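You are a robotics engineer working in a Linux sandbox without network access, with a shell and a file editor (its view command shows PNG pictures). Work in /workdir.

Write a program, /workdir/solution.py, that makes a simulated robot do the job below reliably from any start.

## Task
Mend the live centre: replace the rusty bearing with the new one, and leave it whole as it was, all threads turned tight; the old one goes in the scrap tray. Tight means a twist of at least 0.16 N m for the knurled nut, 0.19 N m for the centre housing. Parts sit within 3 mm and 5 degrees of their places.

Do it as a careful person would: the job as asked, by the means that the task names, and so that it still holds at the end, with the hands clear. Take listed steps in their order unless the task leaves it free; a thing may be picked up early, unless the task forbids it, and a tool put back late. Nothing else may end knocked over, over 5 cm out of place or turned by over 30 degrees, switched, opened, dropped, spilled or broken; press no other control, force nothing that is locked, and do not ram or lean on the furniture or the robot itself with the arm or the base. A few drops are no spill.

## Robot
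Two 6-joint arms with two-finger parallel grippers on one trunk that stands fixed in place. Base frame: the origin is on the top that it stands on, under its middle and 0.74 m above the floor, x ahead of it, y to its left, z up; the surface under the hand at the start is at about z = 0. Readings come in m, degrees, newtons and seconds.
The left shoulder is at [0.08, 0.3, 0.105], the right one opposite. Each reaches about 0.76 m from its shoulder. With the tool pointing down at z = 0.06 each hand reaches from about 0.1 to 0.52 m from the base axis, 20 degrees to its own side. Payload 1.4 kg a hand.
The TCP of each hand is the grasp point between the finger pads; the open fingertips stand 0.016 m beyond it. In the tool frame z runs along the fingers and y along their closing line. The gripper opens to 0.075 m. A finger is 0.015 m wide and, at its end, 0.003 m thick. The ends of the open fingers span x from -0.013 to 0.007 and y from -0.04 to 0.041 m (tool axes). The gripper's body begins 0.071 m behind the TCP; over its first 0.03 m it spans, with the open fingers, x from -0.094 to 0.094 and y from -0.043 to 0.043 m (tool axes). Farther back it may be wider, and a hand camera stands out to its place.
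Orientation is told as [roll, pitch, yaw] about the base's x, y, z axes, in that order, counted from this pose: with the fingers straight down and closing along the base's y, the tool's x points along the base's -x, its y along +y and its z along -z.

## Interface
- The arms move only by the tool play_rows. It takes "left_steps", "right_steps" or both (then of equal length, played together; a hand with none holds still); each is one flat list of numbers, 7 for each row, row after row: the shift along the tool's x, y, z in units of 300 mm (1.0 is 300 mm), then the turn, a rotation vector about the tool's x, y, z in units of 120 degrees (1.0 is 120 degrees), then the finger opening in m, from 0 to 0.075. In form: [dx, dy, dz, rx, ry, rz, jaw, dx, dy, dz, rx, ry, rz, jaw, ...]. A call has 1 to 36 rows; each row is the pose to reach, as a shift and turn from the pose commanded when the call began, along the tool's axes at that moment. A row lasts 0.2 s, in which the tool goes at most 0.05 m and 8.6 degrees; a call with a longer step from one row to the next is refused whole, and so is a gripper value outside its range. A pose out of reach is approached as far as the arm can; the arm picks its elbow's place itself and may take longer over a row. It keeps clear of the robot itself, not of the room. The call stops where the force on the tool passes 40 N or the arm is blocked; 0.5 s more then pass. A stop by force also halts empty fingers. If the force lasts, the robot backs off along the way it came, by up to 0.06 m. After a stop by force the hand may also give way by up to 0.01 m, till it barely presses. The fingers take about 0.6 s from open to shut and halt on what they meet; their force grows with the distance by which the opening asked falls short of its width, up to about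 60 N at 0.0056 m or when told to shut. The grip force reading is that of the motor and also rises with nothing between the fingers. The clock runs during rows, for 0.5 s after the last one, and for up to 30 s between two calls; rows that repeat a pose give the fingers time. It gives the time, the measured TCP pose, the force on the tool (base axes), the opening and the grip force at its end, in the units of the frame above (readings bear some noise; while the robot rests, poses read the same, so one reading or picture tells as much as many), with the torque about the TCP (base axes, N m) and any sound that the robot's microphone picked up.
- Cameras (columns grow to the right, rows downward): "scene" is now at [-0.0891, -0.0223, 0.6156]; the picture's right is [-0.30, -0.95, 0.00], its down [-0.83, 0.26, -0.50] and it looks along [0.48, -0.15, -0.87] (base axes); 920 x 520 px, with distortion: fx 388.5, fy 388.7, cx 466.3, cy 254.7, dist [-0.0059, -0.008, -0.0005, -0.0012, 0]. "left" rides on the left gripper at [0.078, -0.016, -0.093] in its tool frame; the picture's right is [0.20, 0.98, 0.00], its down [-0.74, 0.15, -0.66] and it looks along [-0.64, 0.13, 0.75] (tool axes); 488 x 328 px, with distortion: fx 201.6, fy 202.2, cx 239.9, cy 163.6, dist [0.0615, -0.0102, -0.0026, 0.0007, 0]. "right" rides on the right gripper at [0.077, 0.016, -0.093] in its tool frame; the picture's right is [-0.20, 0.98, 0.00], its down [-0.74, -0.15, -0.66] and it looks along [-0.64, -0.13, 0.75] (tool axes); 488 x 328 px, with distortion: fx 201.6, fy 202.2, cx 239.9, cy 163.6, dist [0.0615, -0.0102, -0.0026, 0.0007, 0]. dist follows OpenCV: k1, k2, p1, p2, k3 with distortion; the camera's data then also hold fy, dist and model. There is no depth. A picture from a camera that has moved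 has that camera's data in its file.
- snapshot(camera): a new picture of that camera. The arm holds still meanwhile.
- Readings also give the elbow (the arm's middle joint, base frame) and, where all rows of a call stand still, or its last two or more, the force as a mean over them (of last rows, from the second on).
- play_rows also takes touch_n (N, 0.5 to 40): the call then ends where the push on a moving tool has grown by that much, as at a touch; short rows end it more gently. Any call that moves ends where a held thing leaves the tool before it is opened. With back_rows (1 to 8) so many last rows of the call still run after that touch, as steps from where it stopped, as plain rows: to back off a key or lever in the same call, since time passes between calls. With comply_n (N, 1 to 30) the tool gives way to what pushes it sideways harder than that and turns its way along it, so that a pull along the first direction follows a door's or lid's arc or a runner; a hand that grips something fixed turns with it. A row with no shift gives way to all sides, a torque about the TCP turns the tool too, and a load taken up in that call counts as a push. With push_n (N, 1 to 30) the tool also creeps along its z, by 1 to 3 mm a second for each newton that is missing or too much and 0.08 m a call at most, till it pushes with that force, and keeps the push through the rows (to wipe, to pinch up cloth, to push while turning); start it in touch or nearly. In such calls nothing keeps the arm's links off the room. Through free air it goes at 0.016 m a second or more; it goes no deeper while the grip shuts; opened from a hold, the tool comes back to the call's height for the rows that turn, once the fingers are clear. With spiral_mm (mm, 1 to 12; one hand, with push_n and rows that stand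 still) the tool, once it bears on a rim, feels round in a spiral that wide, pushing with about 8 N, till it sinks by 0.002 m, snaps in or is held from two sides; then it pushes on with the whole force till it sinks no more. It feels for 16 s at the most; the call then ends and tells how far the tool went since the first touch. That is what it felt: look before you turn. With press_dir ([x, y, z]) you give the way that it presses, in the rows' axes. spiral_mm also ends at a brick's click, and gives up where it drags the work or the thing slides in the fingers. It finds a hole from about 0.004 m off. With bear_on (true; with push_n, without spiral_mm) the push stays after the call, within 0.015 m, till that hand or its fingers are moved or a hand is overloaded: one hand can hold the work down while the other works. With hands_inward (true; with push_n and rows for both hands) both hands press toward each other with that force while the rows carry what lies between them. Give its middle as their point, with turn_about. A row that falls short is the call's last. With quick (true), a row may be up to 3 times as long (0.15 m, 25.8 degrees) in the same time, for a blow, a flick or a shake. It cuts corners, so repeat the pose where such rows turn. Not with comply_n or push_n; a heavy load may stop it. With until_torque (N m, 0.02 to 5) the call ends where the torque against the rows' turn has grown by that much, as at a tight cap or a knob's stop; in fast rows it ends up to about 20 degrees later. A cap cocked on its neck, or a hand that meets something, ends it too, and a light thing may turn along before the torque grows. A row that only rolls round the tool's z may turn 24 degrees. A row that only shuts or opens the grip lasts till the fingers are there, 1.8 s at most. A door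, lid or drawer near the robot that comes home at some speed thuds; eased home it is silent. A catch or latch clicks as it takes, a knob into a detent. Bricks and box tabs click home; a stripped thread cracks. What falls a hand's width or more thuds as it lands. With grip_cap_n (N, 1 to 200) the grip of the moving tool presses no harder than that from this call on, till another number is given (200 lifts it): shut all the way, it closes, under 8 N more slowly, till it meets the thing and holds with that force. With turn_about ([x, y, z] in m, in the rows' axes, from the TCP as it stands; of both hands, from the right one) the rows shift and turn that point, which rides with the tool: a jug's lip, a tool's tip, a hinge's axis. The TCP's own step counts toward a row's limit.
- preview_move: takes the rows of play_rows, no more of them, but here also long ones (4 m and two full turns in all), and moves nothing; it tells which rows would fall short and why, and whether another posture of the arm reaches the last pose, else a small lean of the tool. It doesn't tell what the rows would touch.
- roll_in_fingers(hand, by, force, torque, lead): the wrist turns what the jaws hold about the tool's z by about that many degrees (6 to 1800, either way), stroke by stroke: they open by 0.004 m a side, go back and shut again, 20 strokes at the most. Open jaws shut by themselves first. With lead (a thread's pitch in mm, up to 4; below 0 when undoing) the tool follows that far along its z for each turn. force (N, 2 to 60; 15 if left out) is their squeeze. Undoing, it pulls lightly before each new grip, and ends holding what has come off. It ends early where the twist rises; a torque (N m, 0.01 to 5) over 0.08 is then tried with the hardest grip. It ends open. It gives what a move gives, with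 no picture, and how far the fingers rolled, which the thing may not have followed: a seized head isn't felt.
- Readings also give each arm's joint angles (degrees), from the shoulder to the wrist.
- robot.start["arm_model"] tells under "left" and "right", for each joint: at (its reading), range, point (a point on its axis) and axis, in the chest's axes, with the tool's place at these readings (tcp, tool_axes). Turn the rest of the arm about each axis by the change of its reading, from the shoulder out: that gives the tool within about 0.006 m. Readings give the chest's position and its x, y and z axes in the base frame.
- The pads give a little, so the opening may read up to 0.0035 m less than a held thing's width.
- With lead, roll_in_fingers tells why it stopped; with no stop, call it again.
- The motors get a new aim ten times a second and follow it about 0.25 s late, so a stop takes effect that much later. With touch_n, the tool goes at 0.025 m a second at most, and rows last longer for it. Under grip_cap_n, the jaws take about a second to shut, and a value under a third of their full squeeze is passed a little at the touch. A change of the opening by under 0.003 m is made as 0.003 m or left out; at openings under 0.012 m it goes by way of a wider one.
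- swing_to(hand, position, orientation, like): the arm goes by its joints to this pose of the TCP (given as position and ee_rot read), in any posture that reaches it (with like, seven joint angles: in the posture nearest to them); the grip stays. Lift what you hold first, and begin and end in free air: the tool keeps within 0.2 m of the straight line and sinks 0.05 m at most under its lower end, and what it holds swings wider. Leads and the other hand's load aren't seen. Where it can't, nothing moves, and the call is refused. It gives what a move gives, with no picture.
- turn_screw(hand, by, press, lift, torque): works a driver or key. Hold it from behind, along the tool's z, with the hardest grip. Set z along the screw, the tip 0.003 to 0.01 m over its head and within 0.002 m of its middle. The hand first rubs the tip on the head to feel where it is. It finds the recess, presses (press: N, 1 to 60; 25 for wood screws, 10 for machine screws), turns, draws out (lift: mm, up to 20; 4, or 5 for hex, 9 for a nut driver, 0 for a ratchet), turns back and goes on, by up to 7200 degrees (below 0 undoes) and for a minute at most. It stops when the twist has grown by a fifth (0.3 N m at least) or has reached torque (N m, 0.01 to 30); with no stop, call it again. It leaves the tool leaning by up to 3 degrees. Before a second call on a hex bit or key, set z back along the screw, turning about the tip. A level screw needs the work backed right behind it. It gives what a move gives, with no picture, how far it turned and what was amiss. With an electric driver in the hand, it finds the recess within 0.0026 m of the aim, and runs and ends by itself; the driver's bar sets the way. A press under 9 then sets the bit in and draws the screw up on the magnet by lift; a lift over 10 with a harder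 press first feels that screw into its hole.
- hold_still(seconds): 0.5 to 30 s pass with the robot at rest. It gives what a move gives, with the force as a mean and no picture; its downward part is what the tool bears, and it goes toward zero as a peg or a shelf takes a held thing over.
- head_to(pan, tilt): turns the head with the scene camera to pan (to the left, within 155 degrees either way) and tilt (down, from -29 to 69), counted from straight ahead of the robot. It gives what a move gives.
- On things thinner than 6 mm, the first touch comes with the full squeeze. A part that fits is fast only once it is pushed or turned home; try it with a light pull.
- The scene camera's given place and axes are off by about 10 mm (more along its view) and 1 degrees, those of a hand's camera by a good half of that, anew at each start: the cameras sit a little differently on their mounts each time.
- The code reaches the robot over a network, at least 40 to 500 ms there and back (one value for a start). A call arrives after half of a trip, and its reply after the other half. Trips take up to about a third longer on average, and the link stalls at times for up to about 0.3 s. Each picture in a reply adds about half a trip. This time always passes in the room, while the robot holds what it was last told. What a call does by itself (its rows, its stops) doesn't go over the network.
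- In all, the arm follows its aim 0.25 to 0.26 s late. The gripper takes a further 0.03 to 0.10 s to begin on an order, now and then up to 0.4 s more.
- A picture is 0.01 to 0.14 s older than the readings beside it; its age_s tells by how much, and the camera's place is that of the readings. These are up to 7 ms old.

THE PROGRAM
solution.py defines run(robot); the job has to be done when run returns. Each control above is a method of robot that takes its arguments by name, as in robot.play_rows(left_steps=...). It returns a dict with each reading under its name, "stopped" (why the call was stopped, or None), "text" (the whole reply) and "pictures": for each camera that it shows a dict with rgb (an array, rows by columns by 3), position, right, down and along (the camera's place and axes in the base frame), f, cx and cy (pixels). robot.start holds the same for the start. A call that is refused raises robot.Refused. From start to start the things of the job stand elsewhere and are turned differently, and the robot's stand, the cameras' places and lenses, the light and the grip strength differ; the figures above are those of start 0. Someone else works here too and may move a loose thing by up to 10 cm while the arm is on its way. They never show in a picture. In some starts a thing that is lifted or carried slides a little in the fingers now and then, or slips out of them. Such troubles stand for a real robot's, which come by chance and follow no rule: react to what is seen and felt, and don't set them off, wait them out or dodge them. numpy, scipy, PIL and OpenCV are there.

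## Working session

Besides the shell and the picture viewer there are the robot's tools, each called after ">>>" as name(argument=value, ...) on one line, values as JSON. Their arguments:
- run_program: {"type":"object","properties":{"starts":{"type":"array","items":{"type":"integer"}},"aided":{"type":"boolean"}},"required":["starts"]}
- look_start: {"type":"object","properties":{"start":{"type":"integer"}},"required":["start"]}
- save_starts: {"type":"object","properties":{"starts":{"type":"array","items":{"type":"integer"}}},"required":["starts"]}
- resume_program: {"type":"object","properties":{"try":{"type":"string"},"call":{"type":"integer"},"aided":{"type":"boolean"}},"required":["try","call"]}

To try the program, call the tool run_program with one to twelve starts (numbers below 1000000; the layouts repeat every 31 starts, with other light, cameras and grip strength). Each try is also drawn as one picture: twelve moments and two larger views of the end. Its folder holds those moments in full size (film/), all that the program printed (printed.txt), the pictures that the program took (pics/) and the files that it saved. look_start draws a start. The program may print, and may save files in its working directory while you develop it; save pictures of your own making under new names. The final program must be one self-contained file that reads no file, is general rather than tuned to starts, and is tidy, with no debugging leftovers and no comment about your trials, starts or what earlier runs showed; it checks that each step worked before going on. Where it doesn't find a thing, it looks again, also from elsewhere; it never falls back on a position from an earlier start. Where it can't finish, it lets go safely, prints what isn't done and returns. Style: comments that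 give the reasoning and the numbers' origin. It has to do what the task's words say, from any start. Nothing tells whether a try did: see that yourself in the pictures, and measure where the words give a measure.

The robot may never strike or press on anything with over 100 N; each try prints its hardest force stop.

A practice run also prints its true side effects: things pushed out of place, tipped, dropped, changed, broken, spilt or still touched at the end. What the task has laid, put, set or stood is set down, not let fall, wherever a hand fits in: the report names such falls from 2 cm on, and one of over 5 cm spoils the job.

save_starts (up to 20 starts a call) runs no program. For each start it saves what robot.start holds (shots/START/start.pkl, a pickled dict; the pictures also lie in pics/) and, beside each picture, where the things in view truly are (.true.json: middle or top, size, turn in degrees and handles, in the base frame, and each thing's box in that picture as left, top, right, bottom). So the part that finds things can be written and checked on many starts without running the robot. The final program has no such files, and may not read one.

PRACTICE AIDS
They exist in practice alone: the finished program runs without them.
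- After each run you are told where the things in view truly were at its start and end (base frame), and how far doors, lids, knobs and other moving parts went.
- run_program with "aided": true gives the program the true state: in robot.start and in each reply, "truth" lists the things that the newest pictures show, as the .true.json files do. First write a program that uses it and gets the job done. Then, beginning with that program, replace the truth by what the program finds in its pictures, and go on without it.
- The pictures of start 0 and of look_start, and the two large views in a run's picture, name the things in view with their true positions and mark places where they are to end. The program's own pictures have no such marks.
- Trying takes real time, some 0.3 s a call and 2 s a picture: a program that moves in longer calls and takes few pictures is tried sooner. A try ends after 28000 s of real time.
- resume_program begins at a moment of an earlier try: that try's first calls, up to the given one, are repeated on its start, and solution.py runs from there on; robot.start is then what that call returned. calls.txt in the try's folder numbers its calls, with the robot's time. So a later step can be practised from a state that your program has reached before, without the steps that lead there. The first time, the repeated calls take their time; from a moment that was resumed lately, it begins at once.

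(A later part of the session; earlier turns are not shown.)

```bash
cd /workdir/dev; wc -l src/*; cat src/g_job.py
```

```text
  150 src/a_geometry.py
  231 src/b_arm.py
  145 src/c_space.py
  242 src/d_vision.py
  150 src/e_things.py
  373 src/f_bench.py
  517 src/g_job.py
 1808 total
from f_bench import *


# ---------------------------------------------------------------- the job

RING_GRIP, HARD_GRIP = 35, 200              # N; 200 lifts the cap
HOUSING_TILT = 35                           # only tilted so far can the hand lift it over the nut
SHANK_HOLD = 0.119                          # the TCP over the housing's rim, when carrying it
TIGHT = 0.26                                # N m: a third more than the 0.19 that is asked
# A stop comes late, so the grip is set to slip before a thread could strip.  The pads' friction
# is about 0.38, so a grip of F slips at a twist of 0.38 F times the part's width.
SLIP_TWIST = 0.40


class Job(Bench):

    def mend(self):
        self.map_table()
        self.calibrate(self.arm)
        for part in (self.housing, self.nut, *self.rings):
            self.carry(part, self.park)
        self.carry(self.rusty, self.scrap)
        for part in (self.new, *self.rings[::-1], self.nut, self.housing):
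            self.carry(part, self.mount)
        self.stow(*self.arms)

    def calibrate(self, arm):
        """The first look at the fixture is from beside it, as the hand may still be 2 cm off."""
        foot, ahead = self.on_axis(PLATE_TOP), np.array([-0.065, 0, 0.175])
        for yaws in (np.arange(-90, 91, 10), np.arange(30, 111, 10), np.arange(-110, -29, 10)):
            try:
                self.go(arm, placing(foot, ahead, *self.stance(arm, [foot], ahead, tilts=(10, 0, 20, 30), yaws=yaws, give=15)), rest=1)
                return self.sight_fixture(arm)
            except Trouble as trouble:
                print(f"Looking again: {trouble}.")
        raise Trouble("the hand camera does not find the fixture")

    def carry(self, part, put):
        """Takes a part from wherever it is and puts it; after any mishap it starts from what it finds."""
        mishap = False
        self.watch()
        for _ in range(16):
            say(f"=== {part.name}: {put.__name__}")  #DEV
            try:
                if mishap:
                    mishap = False
                    self.recover()
                    self.watch()
                arm = self.scrapper() if put == self.scrap else self.arm
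                if put == self.mount and part.mounted and part.sure:
                    return self.tighten(part) if part.turns else None
                if arm.held is part:
                    put(arm, part)
                    if put != self.mount:
                        return
                elif self.other(arm).held is part:
                    self.park(self.other(arm), part, arm)
                elif part.mounted:
                    self.take_off(part)
                elif part is self.housing:
                    self.take_up_housing()
                else:
                    self.take_up(part, arm)
            except (Trouble, self.robot.Refused) as trouble:
                print(f"{part.name.capitalize()}: {trouble}; trying again.")
                mishap = True
        raise Trouble(f"the {part.name} would not go where it belongs")

    def reaches(self, arm, point, without):
        """The room that a nearly upright hand has at this point of the table."""
        points = point + np.outer([0.002, 0.04], UP)
        return stances(arm, points, TIPS_POINT, self.blocks(arm, without), tilts=TILTS[:5])[2]

    def scrapper(self):
        if self.tray is None:
            return self.arm
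        return max((self.arm, self.helper), key=lambda arm: min(self.reaches(arm, self.tray[:3] + 0.07 * UP, ["tray"]), 0.02))

    def recover(self):
        """Takes stock after a mishap, and draws the hands up and out of the work."""
        for arm in (a for a in self.arms if a not in self.stowed):
            arm.whim = RANDOM.uniform(-35, 35)      # the next try is not to be the same as this one
            part, over_shaft = arm.held, norm((arm.held_at if arm.held else arm.pose)[:2] - self.fixture[:2]) < 0.025
            if part and not arm.has(part, slid=True):       # over the shaft it is taken to have fallen onto that
                part.spot = None if over_shaft else arm.held_at * [1, 1, 0]
                arm.held, part.mounted, part.turned, part.sure = None, over_shaft, part.turns, False
            elif part:
                self.sight_held(arm, self.look(arm))
                if over_shaft and arm.held_at[2] < SHAFT_TOP + 0.008:   # not clear of it: back down it goes
                    self.slide_down(arm, part, arm.pose)
                    arm.held, part.mounted, part.turned, part.sure = None, True, part.turns, False
            if arm.held:
                rise = 0 if over_shaft else 0.04 - arm.held_at[2]
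            else:
                arm.grip(max(arm.jaw, 0.055), load=0)
                round_housing = self.place_of(self.housing) is not None and norm(arm.pose[:2] - self.place_of(self.housing)[:2]) < 0.04
                rise = (self.place_of(self.housing)[2] + 0.19 if round_housing else 0.16 if over_shaft else 0.06) - arm.pose[2]
            if rise > 0.003:
                arm.line(moved(arm.pose, rise * UP), rest=1)

    # -- on the table

    def take_up(self, part, wanted):
        """Takes a ring with the wanted arm, or with the other if that gets at it much better."""
        for _ in range(4):
            if part.spot is None:
                self.search(lambda view: self.spy(part, view), part.name, self.fixture)
            arm = max((wanted, self.other(wanted)), key=lambda arm: min(self.reaches(arm, part.spot, [part]), 0.008))
            if not arm.calibrated:
                self.calibrate(arm)
            tilts = np.add(TILTS, self.least_tilt() if arm is self.arm else 0)
            yaw, tilt = self.stance(arm, part.spot + np.outer([0.002, 0.03], UP), TIPS_POINT, [part], tilts=tilts)
            self.go(arm, placing(part.spot + 0.03 * UP, TIPS_POINT, yaw, tilt), jaw=part.width + 0.018, rest=1)
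            if self.sight_loose(arm, part):
                break
        else:
            raise Trouble("it is not where it seemed to be")
        # The fingertips go down onto the table, so that they take the ring by its whole height.
        low = placing(part.spot, TIPS_POINT, yaw, tilt)
        arm.settle(moved(low, 0.008 * UP), within=0.0025)
        if arm.touch_down(low) > 0.007:
            raise Trouble("a finger came down on something")
        touched = arm.aim is not None       # else the robot stopped it short
        table = apply(arm.tool, TIPS_POINT[None])[0, 2] - 0.002 - 0.006 * abs(sind(tilt))
        self.take(arm, part, np.r_[part.spot[:2], table] if touched else part.spot)
        self.sight_taken(arm, 0.0004 if touched else 0.002)
        arm.line(moved(arm.pose, 0.03 * UP))
        self.check_hold(arm)

    def sight_loose(self, arm, part):
        """Finds a part under the hand; tells whether it is near enough to take from here."""
        view, expected = self.look(arm), part.spot
        seen = match(view, part.shape(), standing(view), [*expected[:2], 0, 0], [0.007, 0.007, 0.0015, 1], gap=3, tries=1000)
        say("  loose", part.name, seen, "off", (seen.values[:3] - expected) * 1000, tint_of(view, part.shape(), standing(view)(seen.values)))  #DEV
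        if seen.merit > SURE:
            part.spot = seen.values[:3]
            return norm(part.spot[:2] - expected[:2]) < 0.012
        self.search(lambda view: self.spy(part, view), part.name, expected)
        return False

    def take_up_housing(self):
        arm, part = self.arm, self.housing
        for _ in range(4):
            way = part.spot + np.outer([SHANK_HOLD, SHANK_HOLD + 0.06, part.height + 0.035], UP)
            yaw, tilt = self.stance(arm, way, TCP, [part], tilts=(HOUSING_TILT,), tilted=[0, 0, -20], give=10)
            self.go(arm, placing(way[2], TCP, yaw, tilt - 20), jaw=0.06, rest=1)    # less tilted, the camera sees all of it
            if self.sight_loose(arm, part):
                break
        else:
            raise Trouble("it is not where it seemed to be")
        for _ in range(2):
            arm.settle(placing(part.spot + SHANK_HOLD * UP, TCP, yaw, tilt))
            if not self.sight_loose(arm, part):
                raise Trouble("it is not between the fingers")
            if norm(arm.pose[:2] - part.spot[:2]) < 0.0025:
                break
        self.take(arm, part, part.spot)
        arm.line(moved(arm.pose, 0.04 * UP), step=0.012, load=part.weight, rest=1)
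        self.check_hold(arm)

    def take(self, arm, part, at):
        """Shuts the fingers on a part that stands at that place."""
        arm.grip(0.0, grip_cap_n=HARD_GRIP if part is self.housing else RING_GRIP)
        if not arm.has(part):
            raise Trouble(f"the fingers shut to {arm.opening * 1000:.0f} mm, which is not its width")
        arm.grasp = inverse(arm.tool) @ frame(at, about(2, arm.pose[3]))
        arm.grasp[1, 3] = 0                 # the fingers centre it
        arm.held, arm.taken, arm.pinch, arm.at_shaft = part, arm.grasp, arm.opening, part.mounted
        part.spot, part.mounted, part.sure = None, False, True

    def park(self, arm, part, taker=None):
        """Puts a part on the table, where the taker (if it is the other arm) can get at it too."""
        for _ in range(4):
            if part is self.housing:
                spot, tilts = self.housing_spot(arm, level_tilt(arm)), (level_tilt(arm),)
            else:
                spot, tilts = self.ring_spots({arm, taker or arm})[0], (level_tilt(arm), *TILTS)
            yaw, tilt = self.stance(arm, spot + np.outer([0.002, 0.06], UP), arm.grasp[:3, 3], tilts=tilts)
            self.go(arm, placing(spot + 0.06 * UP, arm.grasp[:3, 3], yaw, tilt), rest=1)
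            view = self.look(arm)
            self.sight_held(arm, view)
            if part is self.housing:
                tilt = level_tilt(arm)
                break
            if self.is_bare(arm, view, spot):
                break
            self.free = self.free[norm(self.free - spot) > 0.04]        # something has been put there
        self.set_down(arm, part, spot, yaw, tilt)

    def scrap(self, arm, part):
        for _ in range(4):
            if self.tray is None:
                self.search(self.spy_tray, "scrap tray", self.fixture)
            floor = self.tray[:3] + TRAY_FLOOR * UP
            yaw, tilt = self.stance(arm, floor + np.outer([0.005, 0.11], UP), arm.grasp[:3, 3], ["tray"], tilts=(level_tilt(arm), *TILTS))
            self.go(arm, placing(floor + 0.11 * UP, arm.grasp[:3, 3], yaw, tilt), rest=1)
            expected, view = self.tray, self.look(arm)
            if not self.spy_tray(view):
                self.search(self.spy_tray, "scrap tray", expected)
            elif norm(self.tray[:2] - expected[:2]) < 0.02:
                return self.set_down(arm, part, self.tray[:3] + TRAY_FLOOR * UP, yaw, tilt)
        raise Trouble("the tray is not where it seemed to be")

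    def set_down(self, arm, part, spot, yaw, tilt):
        askew = part.radius * abs(sind(tilt - level_tilt(arm)))
        low = placing(spot + askew * UP, arm.grasp[:3, 3], yaw, tilt)
        arm.line(moved(low, 0.014 * UP), rest=1)
        if part is self.housing:
            # Pushed down, it would tip with the soft wrist; so the arm only ceases to bear it.  That lowers it by 8 mm.
            arm.line(moved(low, 0.006 * UP), step=0.004, rest=1)
            say("  before unloading", (arm.pose - low)[:3] * 1000)  #DEV
            arm.line(moved(low, 0.004 * UP), load=0, rest=2)
            over = arm.pose[2] - low[2]
            say("  unloaded", (arm.pose - low)[:3] * 1000)  #DEV
        else:
            over = arm.touch_down(low, 0.022)
        self.check_hold(arm)
        if over > (0.014 if part in (self.rusty, self.housing) else 0.009):     # their heights are less well known
            self.free = self.free[norm(self.free - spot) > 0.04]
            arm.line(moved(arm.pose, 0.03 * UP), load=part.weight)
            raise Trouble("it came down on something")
        part.spot = arm.held_at - askew * UP
        if part is self.rusty:              # fingers that open on the tray's floor would drag it
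            arm.line(moved(arm.pose, 0.002 * UP), rest=1)
        self.let_go(arm, part.height + 0.035 - SHANK_HOLD if part is self.housing else 0.035)

    def let_go(self, arm, rise):
        part, arm.held = arm.held, None
        arm.grip(part.width + (0.035 if part is self.housing else 0.014), load=0)
        if rise:
            arm.line(moved(arm.pose, rise * UP))

    # -- on the shaft

    def over_shaft(self, part):
        """The pose from which the fingers go straight down round a part on the shaft."""
        arm = self.arm
        arm.whim = 0                        # the camera is gauged for one view of the shaft
        if part is self.housing:
            heights = part.seat + SHANK_HOLD + np.array([0, 0.1])
            yaw, _ = self.stance(arm, [self.on_axis(z) for z in heights], TCP, ["shaft"], tilts=(HOUSING_TILT,))
            return np.r_[self.on_axis(0.237), yaw, 15]
        yaw, tilt = self.stance(arm, [self.on_axis(part.seat), self.on_axis(0.135)], TIPS_POINT, ["shaft"], tilts=(self.least_tilt(),), give=5)
        return placing(self.on_axis(0.142), TIPS_POINT, yaw, tilt)

    def take_off(self, part):
        arm, above = self.arm, self.over_shaft(part)
        self.go(arm, above, jaw=0.06 if part is self.housing else 0.05)
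        if part is self.nut:
            self.wind_off(part)
        else:
            self.lift_off(part, above)
        arm.line(placing(self.seeming_axis(part, SHAFT_TOP + 0.014), arm.grasp[:3, 3], *self.level_pose(arm)[3:]), step=0.015)
        self.check_hold(arm)

    def level_pose(self, arm):
        return np.r_[arm.pose[:4], level_tilt(arm)]

    def lift_off(self, part, above):
        """Takes a ring, or unscrews and takes the housing, and lifts it a little to feel that it is free."""
        arm, raise_by = self.arm, 0.0
        for _ in range(7):
            if part.turned < part.turns:
                self.reach_round(part)
                self.unscrew(part, part.turns + 0.25)
                part.turned = part.turns
            at = self.place_of(part)
            if part is self.housing:
                hold = placing(at + SHANK_HOLD * UP, TCP, above[3], HOUSING_TILT)
                arm.grip(0.05)
                arm.line(np.r_[arm.pose[:3], above[3], arm.pose[4]])
            else:                           # the tips stay just clear of the ring below, which may be wider
                hold = placing(at + (0.0025 + raise_by) * UP, TIPS_POINT, *above[3:])
            arm.line(hold, jaw=max(arm.jaw, 0.05), rest=1)
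            if part is self.housing:        # tilted so far, the camera looks over the fixture
                shift = self.sight_mounted(part, self.look(arm))
                part.shift = np.zeros(3) if shift is None else shift
                at, hold = at + part.shift, moved(hold, part.shift)
            else:
                self.sight_fixture(arm)
            arm.settle(hold)
            try:
                self.take(arm, part, at)
            except Trouble:                 # too wide is the ring below, too narrow the bare shaft
                raise_by += 0.002 if arm.opening > part.width else -0.002
                if raise_by < -0.003 and not part.sure:
                    part.mounted = False
                    raise Trouble("it is not on the shaft") from None
                arm.grip(0.05)
                continue
            # A thread catches again at the least turn forward, so it is turned back as it is lifted.
            lifted = moved(hold, 0.009 * UP, yaw=15 if part.turns else 0)
            arm.line(lifted, step=0.003, load=part.weight, rest=1)
            self.check_hold(arm)
            if lifted[2] - arm.pose[2] < 0.005:
                return
            arm.held, part.mounted, part.turned = None, True, max(part.turns - 0.5, 0)
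            arm.grip(0.05, load=0)
        raise Trouble("it does not come off")

    def wind_off(self, part):
        """A nut that is let go at the end of its thread may spring off, so its last strokes pull it."""
        arm = self.arm
        self.reach_round(part)
        low, high, tilt = self.unscrew(part, part.turns - 0.45)
        while part.turned < 2 * part.turns:
            self.wind(part, low, tilt)
            at = self.place_of(part)
            self.take(arm, part, at)
            arm.line(moved(arm.pose, 0.008 * UP), step=0.004)
            turned = self.turn(part, high, tilt, 0.008, pace=15, rest=1)
            self.check_hold(arm)
            say("  pulled", (arm.held_at - at) * 1000)  #DEV
            if arm.held_at[2] - at[2] > 0.005 + turned * PITCH / 2:
                return
            arm.held, part.mounted = None, True
            arm.grip(0.05)
        raise Trouble("it does not come off")

    def mount(self, arm, part):
        arm.whim, glanced = 0, np.zeros(3)
        # Where it strikes the shaft's end, the next tries go round about what the camera says, and
        # against the way in which it glanced off.
        for aside in np.r_[np.zeros((2, 3)), circle(0.1 * part.radius, 0, 3), circle(0.18 * part.radius, 0, 5)]:
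            level = self.hover(arm, part)
            if level is None:
                break
            target = self.seeming_axis(part, SHAFT_TOP) + aside - 0.4 * glanced
            arm.plumb(arm.grasp[:3, 3], target, 0.006 if part is self.nut else 0.01)
            self.check_hold(arm)
            glanced = np.clip(arm.held_at - target, -0.004, 0.004) * [1, 1, 0]
            say("  dipped to", (arm.held_at - self.seeming_axis(part, SHAFT_TOP)) * 1000)  #DEV
            if self.start_thread(arm) if part is self.nut else (
                    arm.held_at[2] < target[2] - 0.004 and self.slide_down(arm, part, level)):
                if not part.turns:
                    self.gauge(arm)
                part.mounted, part.turned = True, part.turns
                return self.let_go(arm, 0 if part.turns else SHAFT_TOP + 0.016 + TIP - arm.pose[2])
            print(f"The {part.name} did not go on; trying again.")
            arm.line(moved(level, 0.002 * UP, yaw=10 if part.turns else 0), step=0.012)
            self.check_hold(arm)
        self.park(arm, part)                # it sits badly in the fingers, and is taken afresh

    def hover(self, arm, part):
        """Holds a part 9 mm over the shaft; gives the pose that has it level there, if there is one."""
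        for _ in range(3):
            tilt = level_tilt(arm)
            ends = [self.seeming_axis(part, z) for z in (part.seat + part.turns * PITCH, SHAFT_TOP + 0.009)]
            try:
                level = placing(ends[1], arm.grasp[:3, 3], *self.stance(arm, ends, arm.grasp[:3, 3], ["shaft"], tilts=(tilt,), give=4))
            except Trouble as trouble:
                print(f"Held like this, {trouble}.")
                return None
            dip = atand(0.01, norm(self.fixture[:2] - arm.base))    # the shoulder tips it so far on the way down
            above = placing(ends[1], arm.grasp[:3, 3], level[3], tilt + dip)
            if not arm.at_shaft:
                self.go(arm, moved(above, 0.006 * UP))
            arm.at_shaft = True
            arm.line(above, rest=2)
            self.check_hold(arm)
            self.sight_held(arm, self.look(arm) if part is self.housing else self.sight_fixture(arm))
            off = arm.held_at - ends[1]
            if norm(off[:2]) < 0.005 and abs(off[2]) < 0.0035 and abs(level_tilt(arm) - tilt) < 3:
                break
        return placing(ends[1], arm.grasp[:3, 3], *level[3:])

    def slide_down(self, arm, part, level):
        """Lowers a part that is round the shaft; tells whether it has got to its seat."""
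        def at(z):
            return placing(self.seeming_axis(part, z), arm.grasp[:3, 3], *level[3:])

        def gets_to(z, within):
            """It may catch on an edge, and is then wriggled round."""
            for wriggle in (0.002, 0.0035, 0):
                self.check_hold(arm)
                say(f"  stage {z:.3f} residual {(arm.pose-at(z))[:3]*1000}")  #DEV
                if arm.pose[2] - at(z)[2] < within:
                    return True
                if wriggle:
                    pushing = at(max(arm.held_at[2] - 0.008, z - 0.004))
                    arm.follow([moved(pushing, by) for by in circle(wriggle, 0, 11, 0, 450)] + [pushing, at(z - 0.002)], rest=1)
            return False

        seat = part.seat + part.turns * PITCH
        # Short stages keep the push small if it jams: the arm gives about 1 mm for each newton.
        for z in np.arange(arm.held_at[2] - 0.018, seat + 0.004, -0.02):
            arm.line(at(z), step=0.008, rest=1)
            if not gets_to(z, 0.007):
                return False
        arm.touch_down(at(seat), 0.012)
        return gets_to(seat, 0.005)

    def start_thread(self, arm):
        """Turns the nut forward under the push that it has; if it has caught, a light pull does not lift it."""
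        arm.line(moved(arm.pose, -0.003 * UP, yaw=-45))
        low = arm.pose
        arm.line(moved(low, 0.007 * UP), rest=1)
        self.check_hold(arm)
        say(f"  pull: rose {(arm.pose[2]-low[2])*1000:.1f}")  #DEV
        return arm.pose[2] - low[2] < 0.002

    # -- threads

    def hold_height(self, part):
        """The TCP's height for turning: low on the housing's shank, on nearly all of the nut."""
        return part.seat + np.clip(part.turned, 0, part.turns) * PITCH + (0.114 if part is self.housing else 0.001 + TIP)

    def swing(self, part):
        """The widest clear range of yaw for turning a part, and the tilt for it."""
        arm, yaws, best = self.arm, np.arange(-125, 126, 5), (0, 0, 0, 0)
        heights = self.hold_height(part) + PITCH * (np.array([[0], [part.turns + 1]]) - part.turned)
        # Close to its base the arm cannot hold the hand quite upright; a lean costs less than short strokes.
        for tilt, lean in lattice((0, 8, 16, 24) if part is self.housing else (0, 5, 10), (0.5, 2, 3.5)):
            poses = stack(*self.fixture[:2], heights, arm.bearing_to(self.fixture) + yaws, tilt)
            clear = (clearance(arm, poses, self.blocks(arm, ["shaft"]), lean) > 0.008).all(0)
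            for run in np.split(np.arange(len(yaws)), np.flatnonzero(np.diff(clear)) + 1):
                if clear[run[0]]:
                    low, high = yaws[run[[0, -1]]]
                    best = max(best, (min(high - low, 150) - 2 * tilt - 30 * (lean - 0.5), low, high, tilt))
        say("  swing", np.array(best))  #DEV
        if best[0] < 20:
            raise Trouble("the hand has no room to turn it")
        return best[1:]

    def sweep_to(self, part, yaw, tilt, rise=0.0, pace=23):
        """Rows that turn the hand about the shaft, to a yaw that is counted from the arm's line."""
        here, bearing = self.arm.pose, self.arm.bearing_to(self.fixture)
        there = np.r_[self.on_axis(self.hold_height(part) + rise), bearing + yaw, tilt]
        here[3] = bearing + wrap(here[3] - bearing)
        n = int(norm((there - here)[3:]) / pace + norm((there - here)[:3]) / 0.02) + 1
        return here + np.r_[np.arange(1, n), n - 0.25, n][:, None] / n * (there - here)

    def wind(self, part, yaw, tilt):
        """Opens the fingers and turns them back round the part."""
        arm, rows = self.arm, self.sweep_to(part, yaw, tilt)
        arm.follow(rows, jaw=part.width + 0.018, rest=1)
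        say("  wound off", (arm.pose - rows[-1])[:3] * 1000)  #DEV
        arm.settle(rows[-1], 0.004)

    def turn(self, part, yaw, tilt, rise=0.0, pace=23, **options):
        """Turns the gripped part; gives the turns that the hand made."""
        arm, bearing = self.arm, self.arm.bearing_to(self.fixture)
        first, before = wrap(arm.pose[3] - bearing), part.turned
        part.turned += (yaw - first) / 360
        rows = self.sweep_to(part, yaw, tilt, rise, pace)
        rows[:, :3] = rows[-1, :3]          # on the axis from the first row on
        done = arm.follow(rows, **options)
        turned = wrap(arm.pose[3] - bearing) - first
        part.turned = before + (turned - np.clip(turned, -3, 3)) / 360      # 3 degrees go in wind-up
        say(f"  stroke turned {part.turned:.2f} by {turned:.0f}", arm.stopped)  #DEV
        if not arm.has(part) or not done and "torque" not in arm.stopped:
            raise Trouble("the fingers lost it in turning")
        return part.turned - before

    def stroke(self, part, first, last, tilt, grip, **options):
        """Winds to the first yaw, grips and turns to the last; tells whether the twist stopped it."""
        self.wind(part, first, tilt)
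        self.arm.grip(0.0, grip_cap_n=grip)
        if not self.arm.has(part):
            raise Trouble("the fingers missed it")
        self.turn(part, last, tilt, **options)
        return "torque" in self.arm.stopped

    def reach_round(self, part):
        """Lowers the open fingers round a threaded part, and looks at the fixture."""
        arm = self.arm
        if norm(arm.pose[:2] - self.fixture[:2]) > 0.02:
            self.go(arm, self.over_shaft(part), jaw=0.055)
        low, high, tilt = self.swing(part)
        yaw = arm.bearing_to(self.fixture) + np.clip(0, low, high)
        arm.line(np.r_[self.on_axis(self.hold_height(part)), yaw, tilt], jaw=max(arm.jaw, 0.05), rest=1)
        self.sight_fixture(arm)

    def unscrew(self, part, until):
        """Undoes a thread up to so many turns; gives the swing."""
        low, high, tilt = self.swing(part)
        while part.turned < until - 0.05:
            self.stroke(part, max(low, high - 360 * (until - part.turned) - 3), high, tilt, HARD_GRIP)
        return low, high, tilt

    def tighten(self, part):
        """Runs a part down until the twist stops the hand, and then once more in a slow stroke."""
        self.reach_round(part)
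        arm, (low, high, tilt) = self.arm, self.swing(part)
        grip = SLIP_TWIST / (0.38 * part.width) + 3     # the grip comes out 3 N under its cap
        middle, tight = (low + high) / 2, False
        for _ in range(int((part.turned + 2.5) * 360 / (high - low)) + 1):      # a thread may catch late
            tight = (self.stroke(part, high, low, tilt, grip * (1.3 if part.turned < -1 else 1), until_torque=TIGHT)
                     and self.stroke(part, min(middle + 20, high), max(middle - 20, low), tilt, grip, pace=3, until_torque=TIGHT))
            if tight:
                break
        arm.grip(0.05)
        self.reach_round(part)
        if not tight or part.turned > 1.7:  # 2.5 mm short of its seat
            part.turned = part.turned if tight else part.turns
            part.sure = False
            raise Trouble("it sticks on its thread" if tight else "it turns without getting tight")
        part.turned = 0
        arm.line(np.r_[self.on_axis(0.237 if part is self.housing else 0.158), arm.pose[3:]])
        print(f"The {part.name} is tight.")

    def give_up(self, trouble):
        print(f"Not done: {trouble}.")
        for step in (self.recover, lambda: [self.park(arm, arm.held) for arm in self.arms if arm.held], lambda: self.stow(*self.arms)):
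            try:
                step()
            except (Trouble, self.robot.Refused) as further:
                print(f"In letting go: {further}.")


def run(robot):
    job = Job(robot)
    try:
        job.mend()
        print("The live centre is mended.")
    except (Trouble, robot.Refused) as trouble:
        job.give_up(trouble)
```

```bash
cd /workdir/dev; cat src/f_bench.py
```

```text
from e_things import *


# ---------------------------------------------------------------- the bench: where things are

TIPS_POINT = np.array([-0.001, 0, TIP])     # between the fingertips, in the tool frame
TCP = np.zeros(3)
TILTS = (0, -10, 10, -20, 20, -30, 30)
SURE = 0.5                                  # the least merit of a match that is believed


class Bench:
    """Knows what stands where, looks for things, and takes the arms past them."""

    def __init__(self, robot):
        self.robot = robot
        self.arms = [Arm(robot, side) for side in ("left", "right")]
        self.parts = parts()
        self.housing, self.nut, *self.rings, self.rusty, self.new = self.parts
        self.fixture = self.tray = self.leaflet = None      # [x, y, z, yaw]
        self.arm = self.helper = self.free = self.wall = None
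        self.stowed = set()

    # -- obstacles and ways

    def other(self, arm):
        return self.arms[arm is self.arms[0]]

    def blocks(self, arm, without=()):
        other = self.other(arm)
        found = [*MAST, *(block(a.base, FOOT, 0, FOOT_TOP) for a in self.arms),
                 block(other.base - [0.06, 0], (0.06, 0), 0.065 + arm.berth, 0.7),                 # the folded arm
                 block(other.base + [0.1, 0], (0.12, 0), 0.09, 0.7, bottom=0.35),
                 block(self.fixture, PLATE, 0, PLATE_TOP, self.fixture[3]),
                 block(self.fixture, CLAMP, 0, CLAMP_TOP, self.fixture[3]),
                 block(self.leaflet, LEAFLET, 0, LEAFLET_TOP, self.leaflet[3], LEAFLET_LEAN), self.wall]
        if self.tray is not None and "tray" not in without:
            found.append(block(self.tray, TRAY, 0, TRAY_TOP, self.tray[3]))
        if "shaft" not in without:
            found += [block(self.fixture, radius=0.022, top=0.052), block(self.fixture, radius=BORE, top=SHAFT_TOP)]
        for part in self.parts:
            at = self.place_of(part)
            if at is not None and part not in without and not (part.mounted and "shaft" in without):
                found += part.blocks(at)
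        return found

    def place_of(self, part):
        if any(arm.held is part for arm in self.arms):
            return None
        return self.on_axis(part.seat + part.turned * PITCH) if part.mounted else part.spot

    def on_axis(self, z):
        return np.r_[self.fixture[:2], z]

    def seeming_axis(self, part, z):
        """Where a held part seems to be when it is on the axis; a ring goes by the last three that were gauged."""
        gauged = [part] if part is self.housing else [*self.rings, self.new]
        return self.on_axis(z) + np.median([p.shift for p in gauged if p.shift is not None][:3] or [TCP], 0)

    def least_tilt(self):
        """Over the shaft joint 4 may run out; a ring that is to stay level there is held with this tilt."""
        arm = self.arm
        upright = np.r_[self.on_axis(SHAFT_TOP + 0.027), arm.bearing_to(self.fixture), 0]
        return max(pose_of(arm.placed(arm.joints(upright), arm.error))[4], 0)

    def stance(self, arm, points, in_tool, without=(), **options):
        yaw, tilt, room = stances(arm, np.array(points), in_tool, self.blocks(arm, without), **options)
        say(f"  stance yaw_rel {wrap(yaw-arm.bearing_to(np.array(points[0]))):.0f} tilt {tilt:.0f} room {room*1000:.0f}")  #DEV
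        if room < -0.003 - arm.berth:       # the balls stand out so far beyond the true hand
            raise Trouble("the hand has no room there")
        return yaw, tilt

    def go(self, arm, pose, **options):
        """Takes one arm to a pose, once the other is out of its way."""
        self.stow(self.other(arm))
        self.stowed.discard(arm)
        arm.at_shaft = False
        self.travel(arm, pose, **options)

    def travel(self, arm, pose, **options):
        heavy = arm.held is self.housing    # it would swing in the fingers if it were tipped or hurried
        poses = route(arm, pose, self.blocks(arm), 0.6 if heavy else 1.0, heavy)
        for leg in np.split(poses, [-5] if heavy and len(poses) > 8 else []):   # a halt to feel if it has slid
            done = arm.follow(leg, **options)
            self.check_hold(arm)
            if not done and norm(arm.pose[:3] - leg[-1, :3]) > 0.015:
                raise Trouble("the arm was stopped on its way")

    def check_hold(self, arm):
        if arm.held and not arm.has(arm.held, slid=True):
            raise Trouble(f"the {arm.held.name} slipped out")
        if arm.held is self.housing and abs(arm.opening - arm.pinch) > 0.0009:  # 1 cm along its taper
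            raise Trouble("it slid in the fingers")

    def stow(self, *arms):
        """Folds arms up and back, over their own feet and out of the head camera's view."""
        for arm in (a for a in arms if a not in self.stowed):
            # Never turned outward: there it would hide the table, or meet a wall.
            inward = -np.sign(arm.base[1])
            bearing = inward * np.clip(inward * arm.bearing_to(arm.pose), 0, 15)
            self.travel(arm, np.r_[arm.base + 0.22 * about(2, bearing)[:2, 0], 0.41, bearing, 65], jaw=min(arm.jaw, 0.04), rest=1)
            self.stowed.add(arm)

    # -- pictures

    def head_view(self, picture):
        """The robot's own feet show how the head camera truly sits."""
        view = View(picture)
        view.learn_table(np.vstack([circle(r, 0, 25, -110, 110) for r in (0.07, 0.085, 0.1)]))     # round the mast
        for arm in self.arms:
            for centre, radius in zip(*body(arm, arm.q)):
                view.hide(apply(inverse(view.frame), centre + 0.7 * radius * lattice(*[[-1, 1]] * 3)))
        told = view.frame
        feet = match(view, Shape(feet_outline), lambda x: inverse(told @ nudge(x)), np.zeros(6),
                     [0.008, 0.008, 0.014, 0.014, 0.014, 0.014], gap=4, tries=2500)
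        say("  feet", feet)  #DEV
        if feet.merit > SURE:
            view.frame = told @ nudge(feet.values)
        keep_view(view, "head")  #DEV
        return view

    def head_look(self, pan=0):
        self.robot.head_to(pan=pan, tilt=62)
        return self.head_view(self.robot.snapshot(camera="scene")["pictures"]["scene"])

    def survey(self):
        """A head picture of the whole table."""
        self.stow(*self.arms)
        return self.head_look()

    def look(self, arm):
        picture = self.robot.snapshot(camera=arm.side)["pictures"][arm.side]
        view = View(picture)
        # The joints may have crept since the last reply; the picture tells where they stood.
        arm.take_in(arm.chain.joints(view.frame @ inverse(arm.told_camera)))
        view.frame, to_camera = arm.tool @ arm.camera, inverse(arm.camera)
        for side in (-1, 1):
            for hull in FINGER_HULLS:
                view.hide(apply(to_camera, finger_points(arm.opening, side, hull)))
        view.learn_table(self.free[norm(self.free - view.frame[:3, 3]).argsort()], arm.table)
        arm.table = view.table
        keep_view(view, arm.side)  #DEV
        return view

    def hide_held(self, arm, view):
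        if arm.held:
            corners = np.vstack([circle(arm.held.radius + 0.001, z, 12) for z in (-0.001, arm.held.height + 0.001)])
            view.hide(apply(inverse(arm.camera) @ arm.grasp, corners))

    def find_camera(self, arm, picture, opening):
        """The fingers' outline shows how the hand camera truly sits on the gripper."""
        view, edges = View(picture), fingers_outline(opening)
        told = arm.told_camera = inverse(arm.chain.forward(arm.q)) @ view.frame
        fingers = match(view, Shape(lambda eye: edges), lambda x: inverse(told @ nudge(x)), np.zeros(6),
                        [0.004, 0.004, 0.008, 0.006, 0.006, 0.006], gap=4, tries=3000)
        say("  fingers", arm.side, fingers)  #DEV
        arm.camera, arm.table = told @ nudge(fingers.values), np.median(view.tints, (0, 1))
        return fingers.outline > 0.7

    def sight_fixture(self, arm):
        """Looks, and corrects the arm's joint offsets by where the fixture shows."""
        view = self.look(arm)
        clear = view.open.copy()
        self.hide_held(arm, view)
        fixture = frame(self.fixture[:3], about(2, self.fixture[3]))
        for widen in (1, 5):
            doubt = arm.doubt + np.diag((widen * arm.DRIFT) ** 2)
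            seen = match(view, FIXTURE, lambda e: inverse(arm.placed(arm.q, e) @ arm.camera) @ fixture, arm.steady, doubt,
                         gap=4, tries=500 if arm.calibrated and widen == 1 else 3000)
            if seen.merit > SURE and seen.outline > 0.7:
                before = arm.pose  #DEV
                arm.learn(seen.values, doubt, seen.doubt)
                say("  fixture", str(seen)[:26], arm.error * ([1] * 6 + [1e3] * 3 + [1, 1]), "shift", (arm.pose - before) * [1e3, 1e3, 1e3, 1, 1])  #DEV
                view.frame, view.open = arm.tool @ arm.camera, clear
                return view
            say("  fixture NOT SEEN", seen)  #DEV
        raise Trouble("the fixture does not show in the hand camera")

    def fit_held(self, arm, view, guess, doubt, tries=1200):
        """The held part's frame in the tool's, and the share of its outline that bears this out."""
        seen = match(view, arm.held.shape(ANY), lambda x: inverse(arm.camera) @ guess @ nudge(x), np.zeros(6), doubt, tries=tries)
        say("  held", arm.held.name, seen, tint_of(view, arm.held.shape(ANY), inverse(arm.camera) @ guess @ nudge(seen.values)))  #DEV
        return guess @ nudge(seen.values), seen.outline     # its colour says little in the hand's shadow

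    def sight_taken(self, arm, height_doubt):
        """The camera looks down at 40 degrees, so it cannot tell ahead from up.  While the ring still
        lies on the table its height is known, and a picture tells where it sits across the pads."""
        grasp, share = self.fit_held(arm, self.look(arm), arm.taken, [0.0025, 0.0005, height_doubt, 0.005, 0.005, 0.001])
        if share > 0.6:
            arm.grasp = arm.taken = grasp
        say("  taken", arm.grasp[:3, 3] * 1000)  #DEV

    def sight_held(self, arm, view):
        """Measures how far the held part has slid down; the housing may also have swung between the pads."""
        heavy = arm.held is self.housing
        grasp, share = self.fit_held(arm, view, arm.taken, [0.003, 0.0005, 0.002, 0.005, 0.07, 0.001] if heavy else
                                     [0.0004, 0.0003, 0.003, 0.005, 0.01, 0.001])
        if heavy and (share < 0.8 or abs(arm.opening - arm.pinch) > 0.0009):
            wider = self.fit_held(arm, view, arm.grasp, [0.012, 0.001, 0.02, 0.01, 0.15, 0.001], 6000)
            if wider[1] > max(share + 0.1, 0.65):
                grasp, share = wider
                arm.taken = grasp
        if share > 0.65:
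            arm.grasp = grasp
        arm.pinch = arm.opening
        say("  grasp", arm.grasp[:3, 3] * 1000, "level at", round(level_tilt(arm), 1))  #DEV
        check_held(arm)  #DEV

    def gauge(self, arm):
        """Half a pixel at the plate is millimetres at the shaft's top.  A held ring that is round the
        shaft is known to be on its axis, so it shows how far the camera is out up there."""
        arm.line(arm.pose)
        self.sight_fixture(arm)
        arm.held.shift = arm.held_at - self.on_axis(arm.held_at[2])
        say("  gauged", arm.held.name, arm.held.shift * 1000)  #DEV
        check_held(arm)  #DEV

    def sight_mounted(self, part, view):
        """How far from its expected place a part on the shaft shows; None if it does not show there."""
        at, shape = self.place_of(part), part.shape(ANY, on_shaft=True)
        seen = match(view, shape, standing(view), [*at, 0], [0.0015, 0.0015, 0.002, 1], tries=1000)
        say("  mounted", part.name, seen, "off", (seen.values[:3] - at) * 1000, tint_of(view, shape, standing(view)(seen.values)))  #DEV
        return seen.values[:3] - at if seen.merit > 0.6 and norm(seen.values[:2] - at[:2]) < 0.004 else None

    # -- finding things

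    def map_table(self):
        for arm in self.arms:
            self.find_camera(arm, self.robot.start["pictures"][arm.side], arm.opening)
        # The hands start close to the leaflet, so it is found before they move.
        if not (self.spy_work(self.head_view(self.robot.start["pictures"]["scene"]))
                or any(self.spy_work(self.head_look(pan)) for pan in (0, 25, -25, 50, -50))):
            raise Trouble("the live centre or its leaflet is not to be seen")
        # The plate lies square to the wall, which is somewhere behind the leaflet and both hands.
        out = about(2, self.fixture[3])[:, 0]
        out = out * np.sign(out @ (self.leaflet[:3] - self.fixture[:3]))
        corners = apply(frame(self.leaflet[:3], about(2, self.leaflet[3])), stack([-LEAFLET[0], LEAFLET[0]], LEAFLET[1] + LEAFLET_HEEL, 0))
        depth = max((corners @ out).max(), *((body(arm, arm.q)[0] @ out).max() + 0.06 for arm in self.arms))
        self.wall = block(out * (depth + 0.5), (0.5, 2), 0, 2, self.fixture[3])
        self.arm, self.helper = sorted(self.arms, key=lambda arm: norm(arm.base - self.fixture[:2]))
        view = self.survey()
        self.spy_work(view)
        # Parts are put only where 45 mm round about is bare table.
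        spots = lattice(np.arange(-0.15, 0.5, 0.015), np.arange(-0.75, 0.75, 0.015), [0])
        around = np.vstack([circle(r, 0, 12) for r in (0.01, 0.028, 0.045)])
        self.free = spots[view.sample(view.layers[..., 3], view.project(spots[:, None] + around)).min(1) > 0.55]
        self.spy_tray(view)
        self.spy(self.new, view)

    def spy_work(self, view):
        """Finds the fixture and the leaflet, anywhere in front of the robot."""
        places = lattice(np.arange(-0.15, 0.55, 0.008), np.arange(-0.7, 0.7, 0.008), [0], np.arange(0, 180, 15))
        fixture = sweep(view, FIXTURE, places, [0.004, 0.004, 0.001, 5], gap=2.5)
        places = lattice(np.arange(0.15, 0.65, 0.012), np.arange(-0.5, 0.5, 0.025), [0], np.arange(-170, 11, 4))
        leaflet = sweep(view, LEAFLET_FRONT, places, [0.012, 0.02, 0.001, 3], gap=3.5)
        say("  fixture", fixture, "\n  leaflet", leaflet)  #DEV
        if min(fixture.merit, leaflet.merit) > SURE:
            self.fixture, self.leaflet = fixture.values * [1, 1, 0, 1], leaflet.values * [1, 1, 0, 1]
        return min(fixture.merit, leaflet.merit) > SURE

    def spy_tray(self, view):
        places = lattice(np.arange(-0.1, 0.65, 0.012), np.arange(-0.75, 0.75, 0.012), [0], np.arange(0, 180, 15))
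        seen = sweep(view, SCRAP_TRAY, places, [0.008, 0.008, 0.004, 7], gap=4)
        say("  tray", seen)  #DEV
        if seen.colour > 0.55 and seen.outline > 0.4:
            self.tray = seen.values
            return True
        return False

    def spy(self, part, view):
        """Searches all that a picture shows of the table, but for the places of the other parts."""
        places = lattice(np.arange(-0.2, 0.6, 0.004), np.arange(-0.8, 0.8, 0.004), [0], [0])
        places = places[view.shows(view.project(places[:, :3] + part.height / 2 * UP))]
        for other in self.parts:
            if other is not part and other.spot is not None:
                places = places[norm(places[:, :2] - other.spot[:2]) > 0.02]
        far = view.frame[2, 3] > 0.5
        seen = sweep(view, part.shape(), places, [0.003, 0.003, 0.001, 1], gap=1.5 if far else 2.5)
        say("  spy", part.name, seen, tint_of(view, part.shape(), standing(view)(seen.values)))  #DEV
        if seen.merit > SURE:
            part.spot = seen.values[:3] * [1, 1, 0]
        return seen.merit > SURE

    def watch(self):
        """Someone may move the housing, the one loose thing that is tall enough to be in the arm's way."""
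        part = self.housing
        if part.spot is not None:
            view = self.head_look()
            if view.shows(view.project(part.spot + circle(part.radius, np.mean(part.BAND), 8))).all():
                seen = match(view, part.shape(), standing(view), [*part.spot[:2], 0, 0], [0.007, 0.007, 0.002, 1], gap=2)
                say("  watch", seen)  #DEV
                if seen.merit < SURE:
                    self.spy(part, view)

    def is_bare(self, arm, view, spot):
        """Whether the table is empty for 35 mm round a spot, as far as it shows past the held part."""
        self.hide_held(arm, view)
        pixels = view.project(spot + np.vstack([circle(r, 0, int(r * 1500)) for r in np.arange(0.005, 0.036, 0.005)]))
        table = view.sample(view.layers[..., 3], pixels)[view.shows(pixels)]
        say("  bare", len(table), [int((table < t).sum()) for t in (0.02, 0.05, 0.1, 0.2, 0.3, 0.5)])  #DEV
        return (table < 0.05).sum() < 6     # even half a ring covers more of the 207 points

    def search(self, spy, name, near):
        """Looks with the hand from here, with the head, and with the hand from all over the table."""
        print(f"Looking for the {name}.")
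        for arm in self.arms:
            if arm not in self.stowed and spy(self.look(arm)):
                return
        if spy(self.survey()):
            return
        posts = lattice(np.arange(-0.08, 0.4, 0.14), np.arange(-0.63, 0.7, 0.14), [0.16])
        posts = posts[norm(posts[:, None] - self.free)[:, :].min(1) < 0.175]
        for post in posts[norm(posts[:, :2] - near[:2]).argsort()][:10]:
            try:
                self.go(self.arm, placing(post, TCP, *self.stance(self.arm, [post], TCP, give=20)), rest=1)
            except Trouble:
                continue
            if spy(self.look(self.arm)):
                return
        raise Trouble(f"the {name} is not to be found")

    # -- choosing places

    def free_spots(self, arms, apart):
        """Bare spots within reach, and how far each is from where the arms work with ease."""
        spots = self.free
        for arm in arms:
            spots = spots[np.abs(norm(spots[:, :2] - arm.base) - 0.28) < 0.13]
            spots = spots[distances(spots + 0.001 * UP, self.blocks(arm)).min(1) > apart]
        return spots, sum(np.maximum(np.abs(norm(spots[:, :2] - arm.base) - 0.29) - 0.08, 0)
                          + 0.003 * np.maximum(np.abs(arm.bearing_to(spots)) - 80, 0) for arm in arms)

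    def ring_spots(self, arms, count=1):
        """The handiest free spots: near the fixture, with room to put a ring and take it again."""
        spots, strain = self.free_spots(arms, 0.045)
        cost = norm(spots - self.fixture[:3]) + 3 * strain
        spots, cost = spots[cost.argsort()][:200], np.sort(cost)[:200]
        room = AMPLE
        for arm in arms:
            yaw, _, spare = stances(arm, spots[:, None] + np.outer([0.002, 0.04], UP), TIPS_POINT, self.blocks(arm), yaws=np.arange(-60, 61, 30)).T
            room, cost = np.minimum(room, spare), cost + 0.0007 * np.abs(yaw - arm.bearing_to(spots))
        cost += 8 * (AMPLE - room)
        chosen = []
        for k in cost.argsort():
            if len(chosen) < count and room[k] > 0.005 and all(norm(spots[k] - c) > 0.06 for c in chosen):
                chosen.append(spots[k])
        if not chosen:
            raise Trouble("there is no free place on the table")
        return chosen

    def housing_spot(self, arm, tilt):
        """The housing topples at a touch, so it goes where the arm will keep farthest from it."""
        held, arm.held = arm.held, None
        ends = self.ring_spots([arm], 7) + [p[:3] for p in (self.tray, self.new.spot) if p is not None]
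        ways = np.linspace(self.on_axis(0.16), np.array(ends) + 0.02 * UP, 6)
        poses = stack(*np.moveaxis(ways, -1, 0), arm.bearing_to(ways), 0).reshape(-1, 5)
        swing = stack(*self.on_axis(0.13), arm.bearing_to(self.fixture) + np.linspace(-120, 120, 12), 0)
        centres, radii = body(arm, arm.chain.joints(tool_frame(np.r_[poses, swing])))
        arm.held = held
        spots, strain = self.free_spots([arm], 0.07)
        spare = np.array([(distances(centres, self.housing.blocks(spot)).min(-1) - radii).min(-1) for spot in spots]).clip(max=0.07)
        room = stances(arm, spots[:, None] + np.outer([0, 0.06, 0.07], UP), arm.grasp[:3, 3], self.blocks(arm), tilts=(tilt,),
                       yaws=np.arange(-40, 41, 20), tilted=[0, 0, -20])[:, 2]
        score = 3 * room.clip(max=0.02) + spare.min(1) + 2 * spare.mean(1) - 0.04 * norm(spots - self.fixture[:3]) - 0.3 * strain
        if not len(spots) or room[score.argmax()] < 0:
            raise Trouble("there is no free place for the housing")
        say("  housing spot", spots[score.argmax()], room[score.argmax()], spare[score.argmax()].min())  #DEV
        return spots[score.argmax()]


def level_tilt(arm):
    """The tilt of the tool at which the held part is level."""
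    return float(atand(-arm.grasp[0, 2], -arm.grasp[2, 2]))
```

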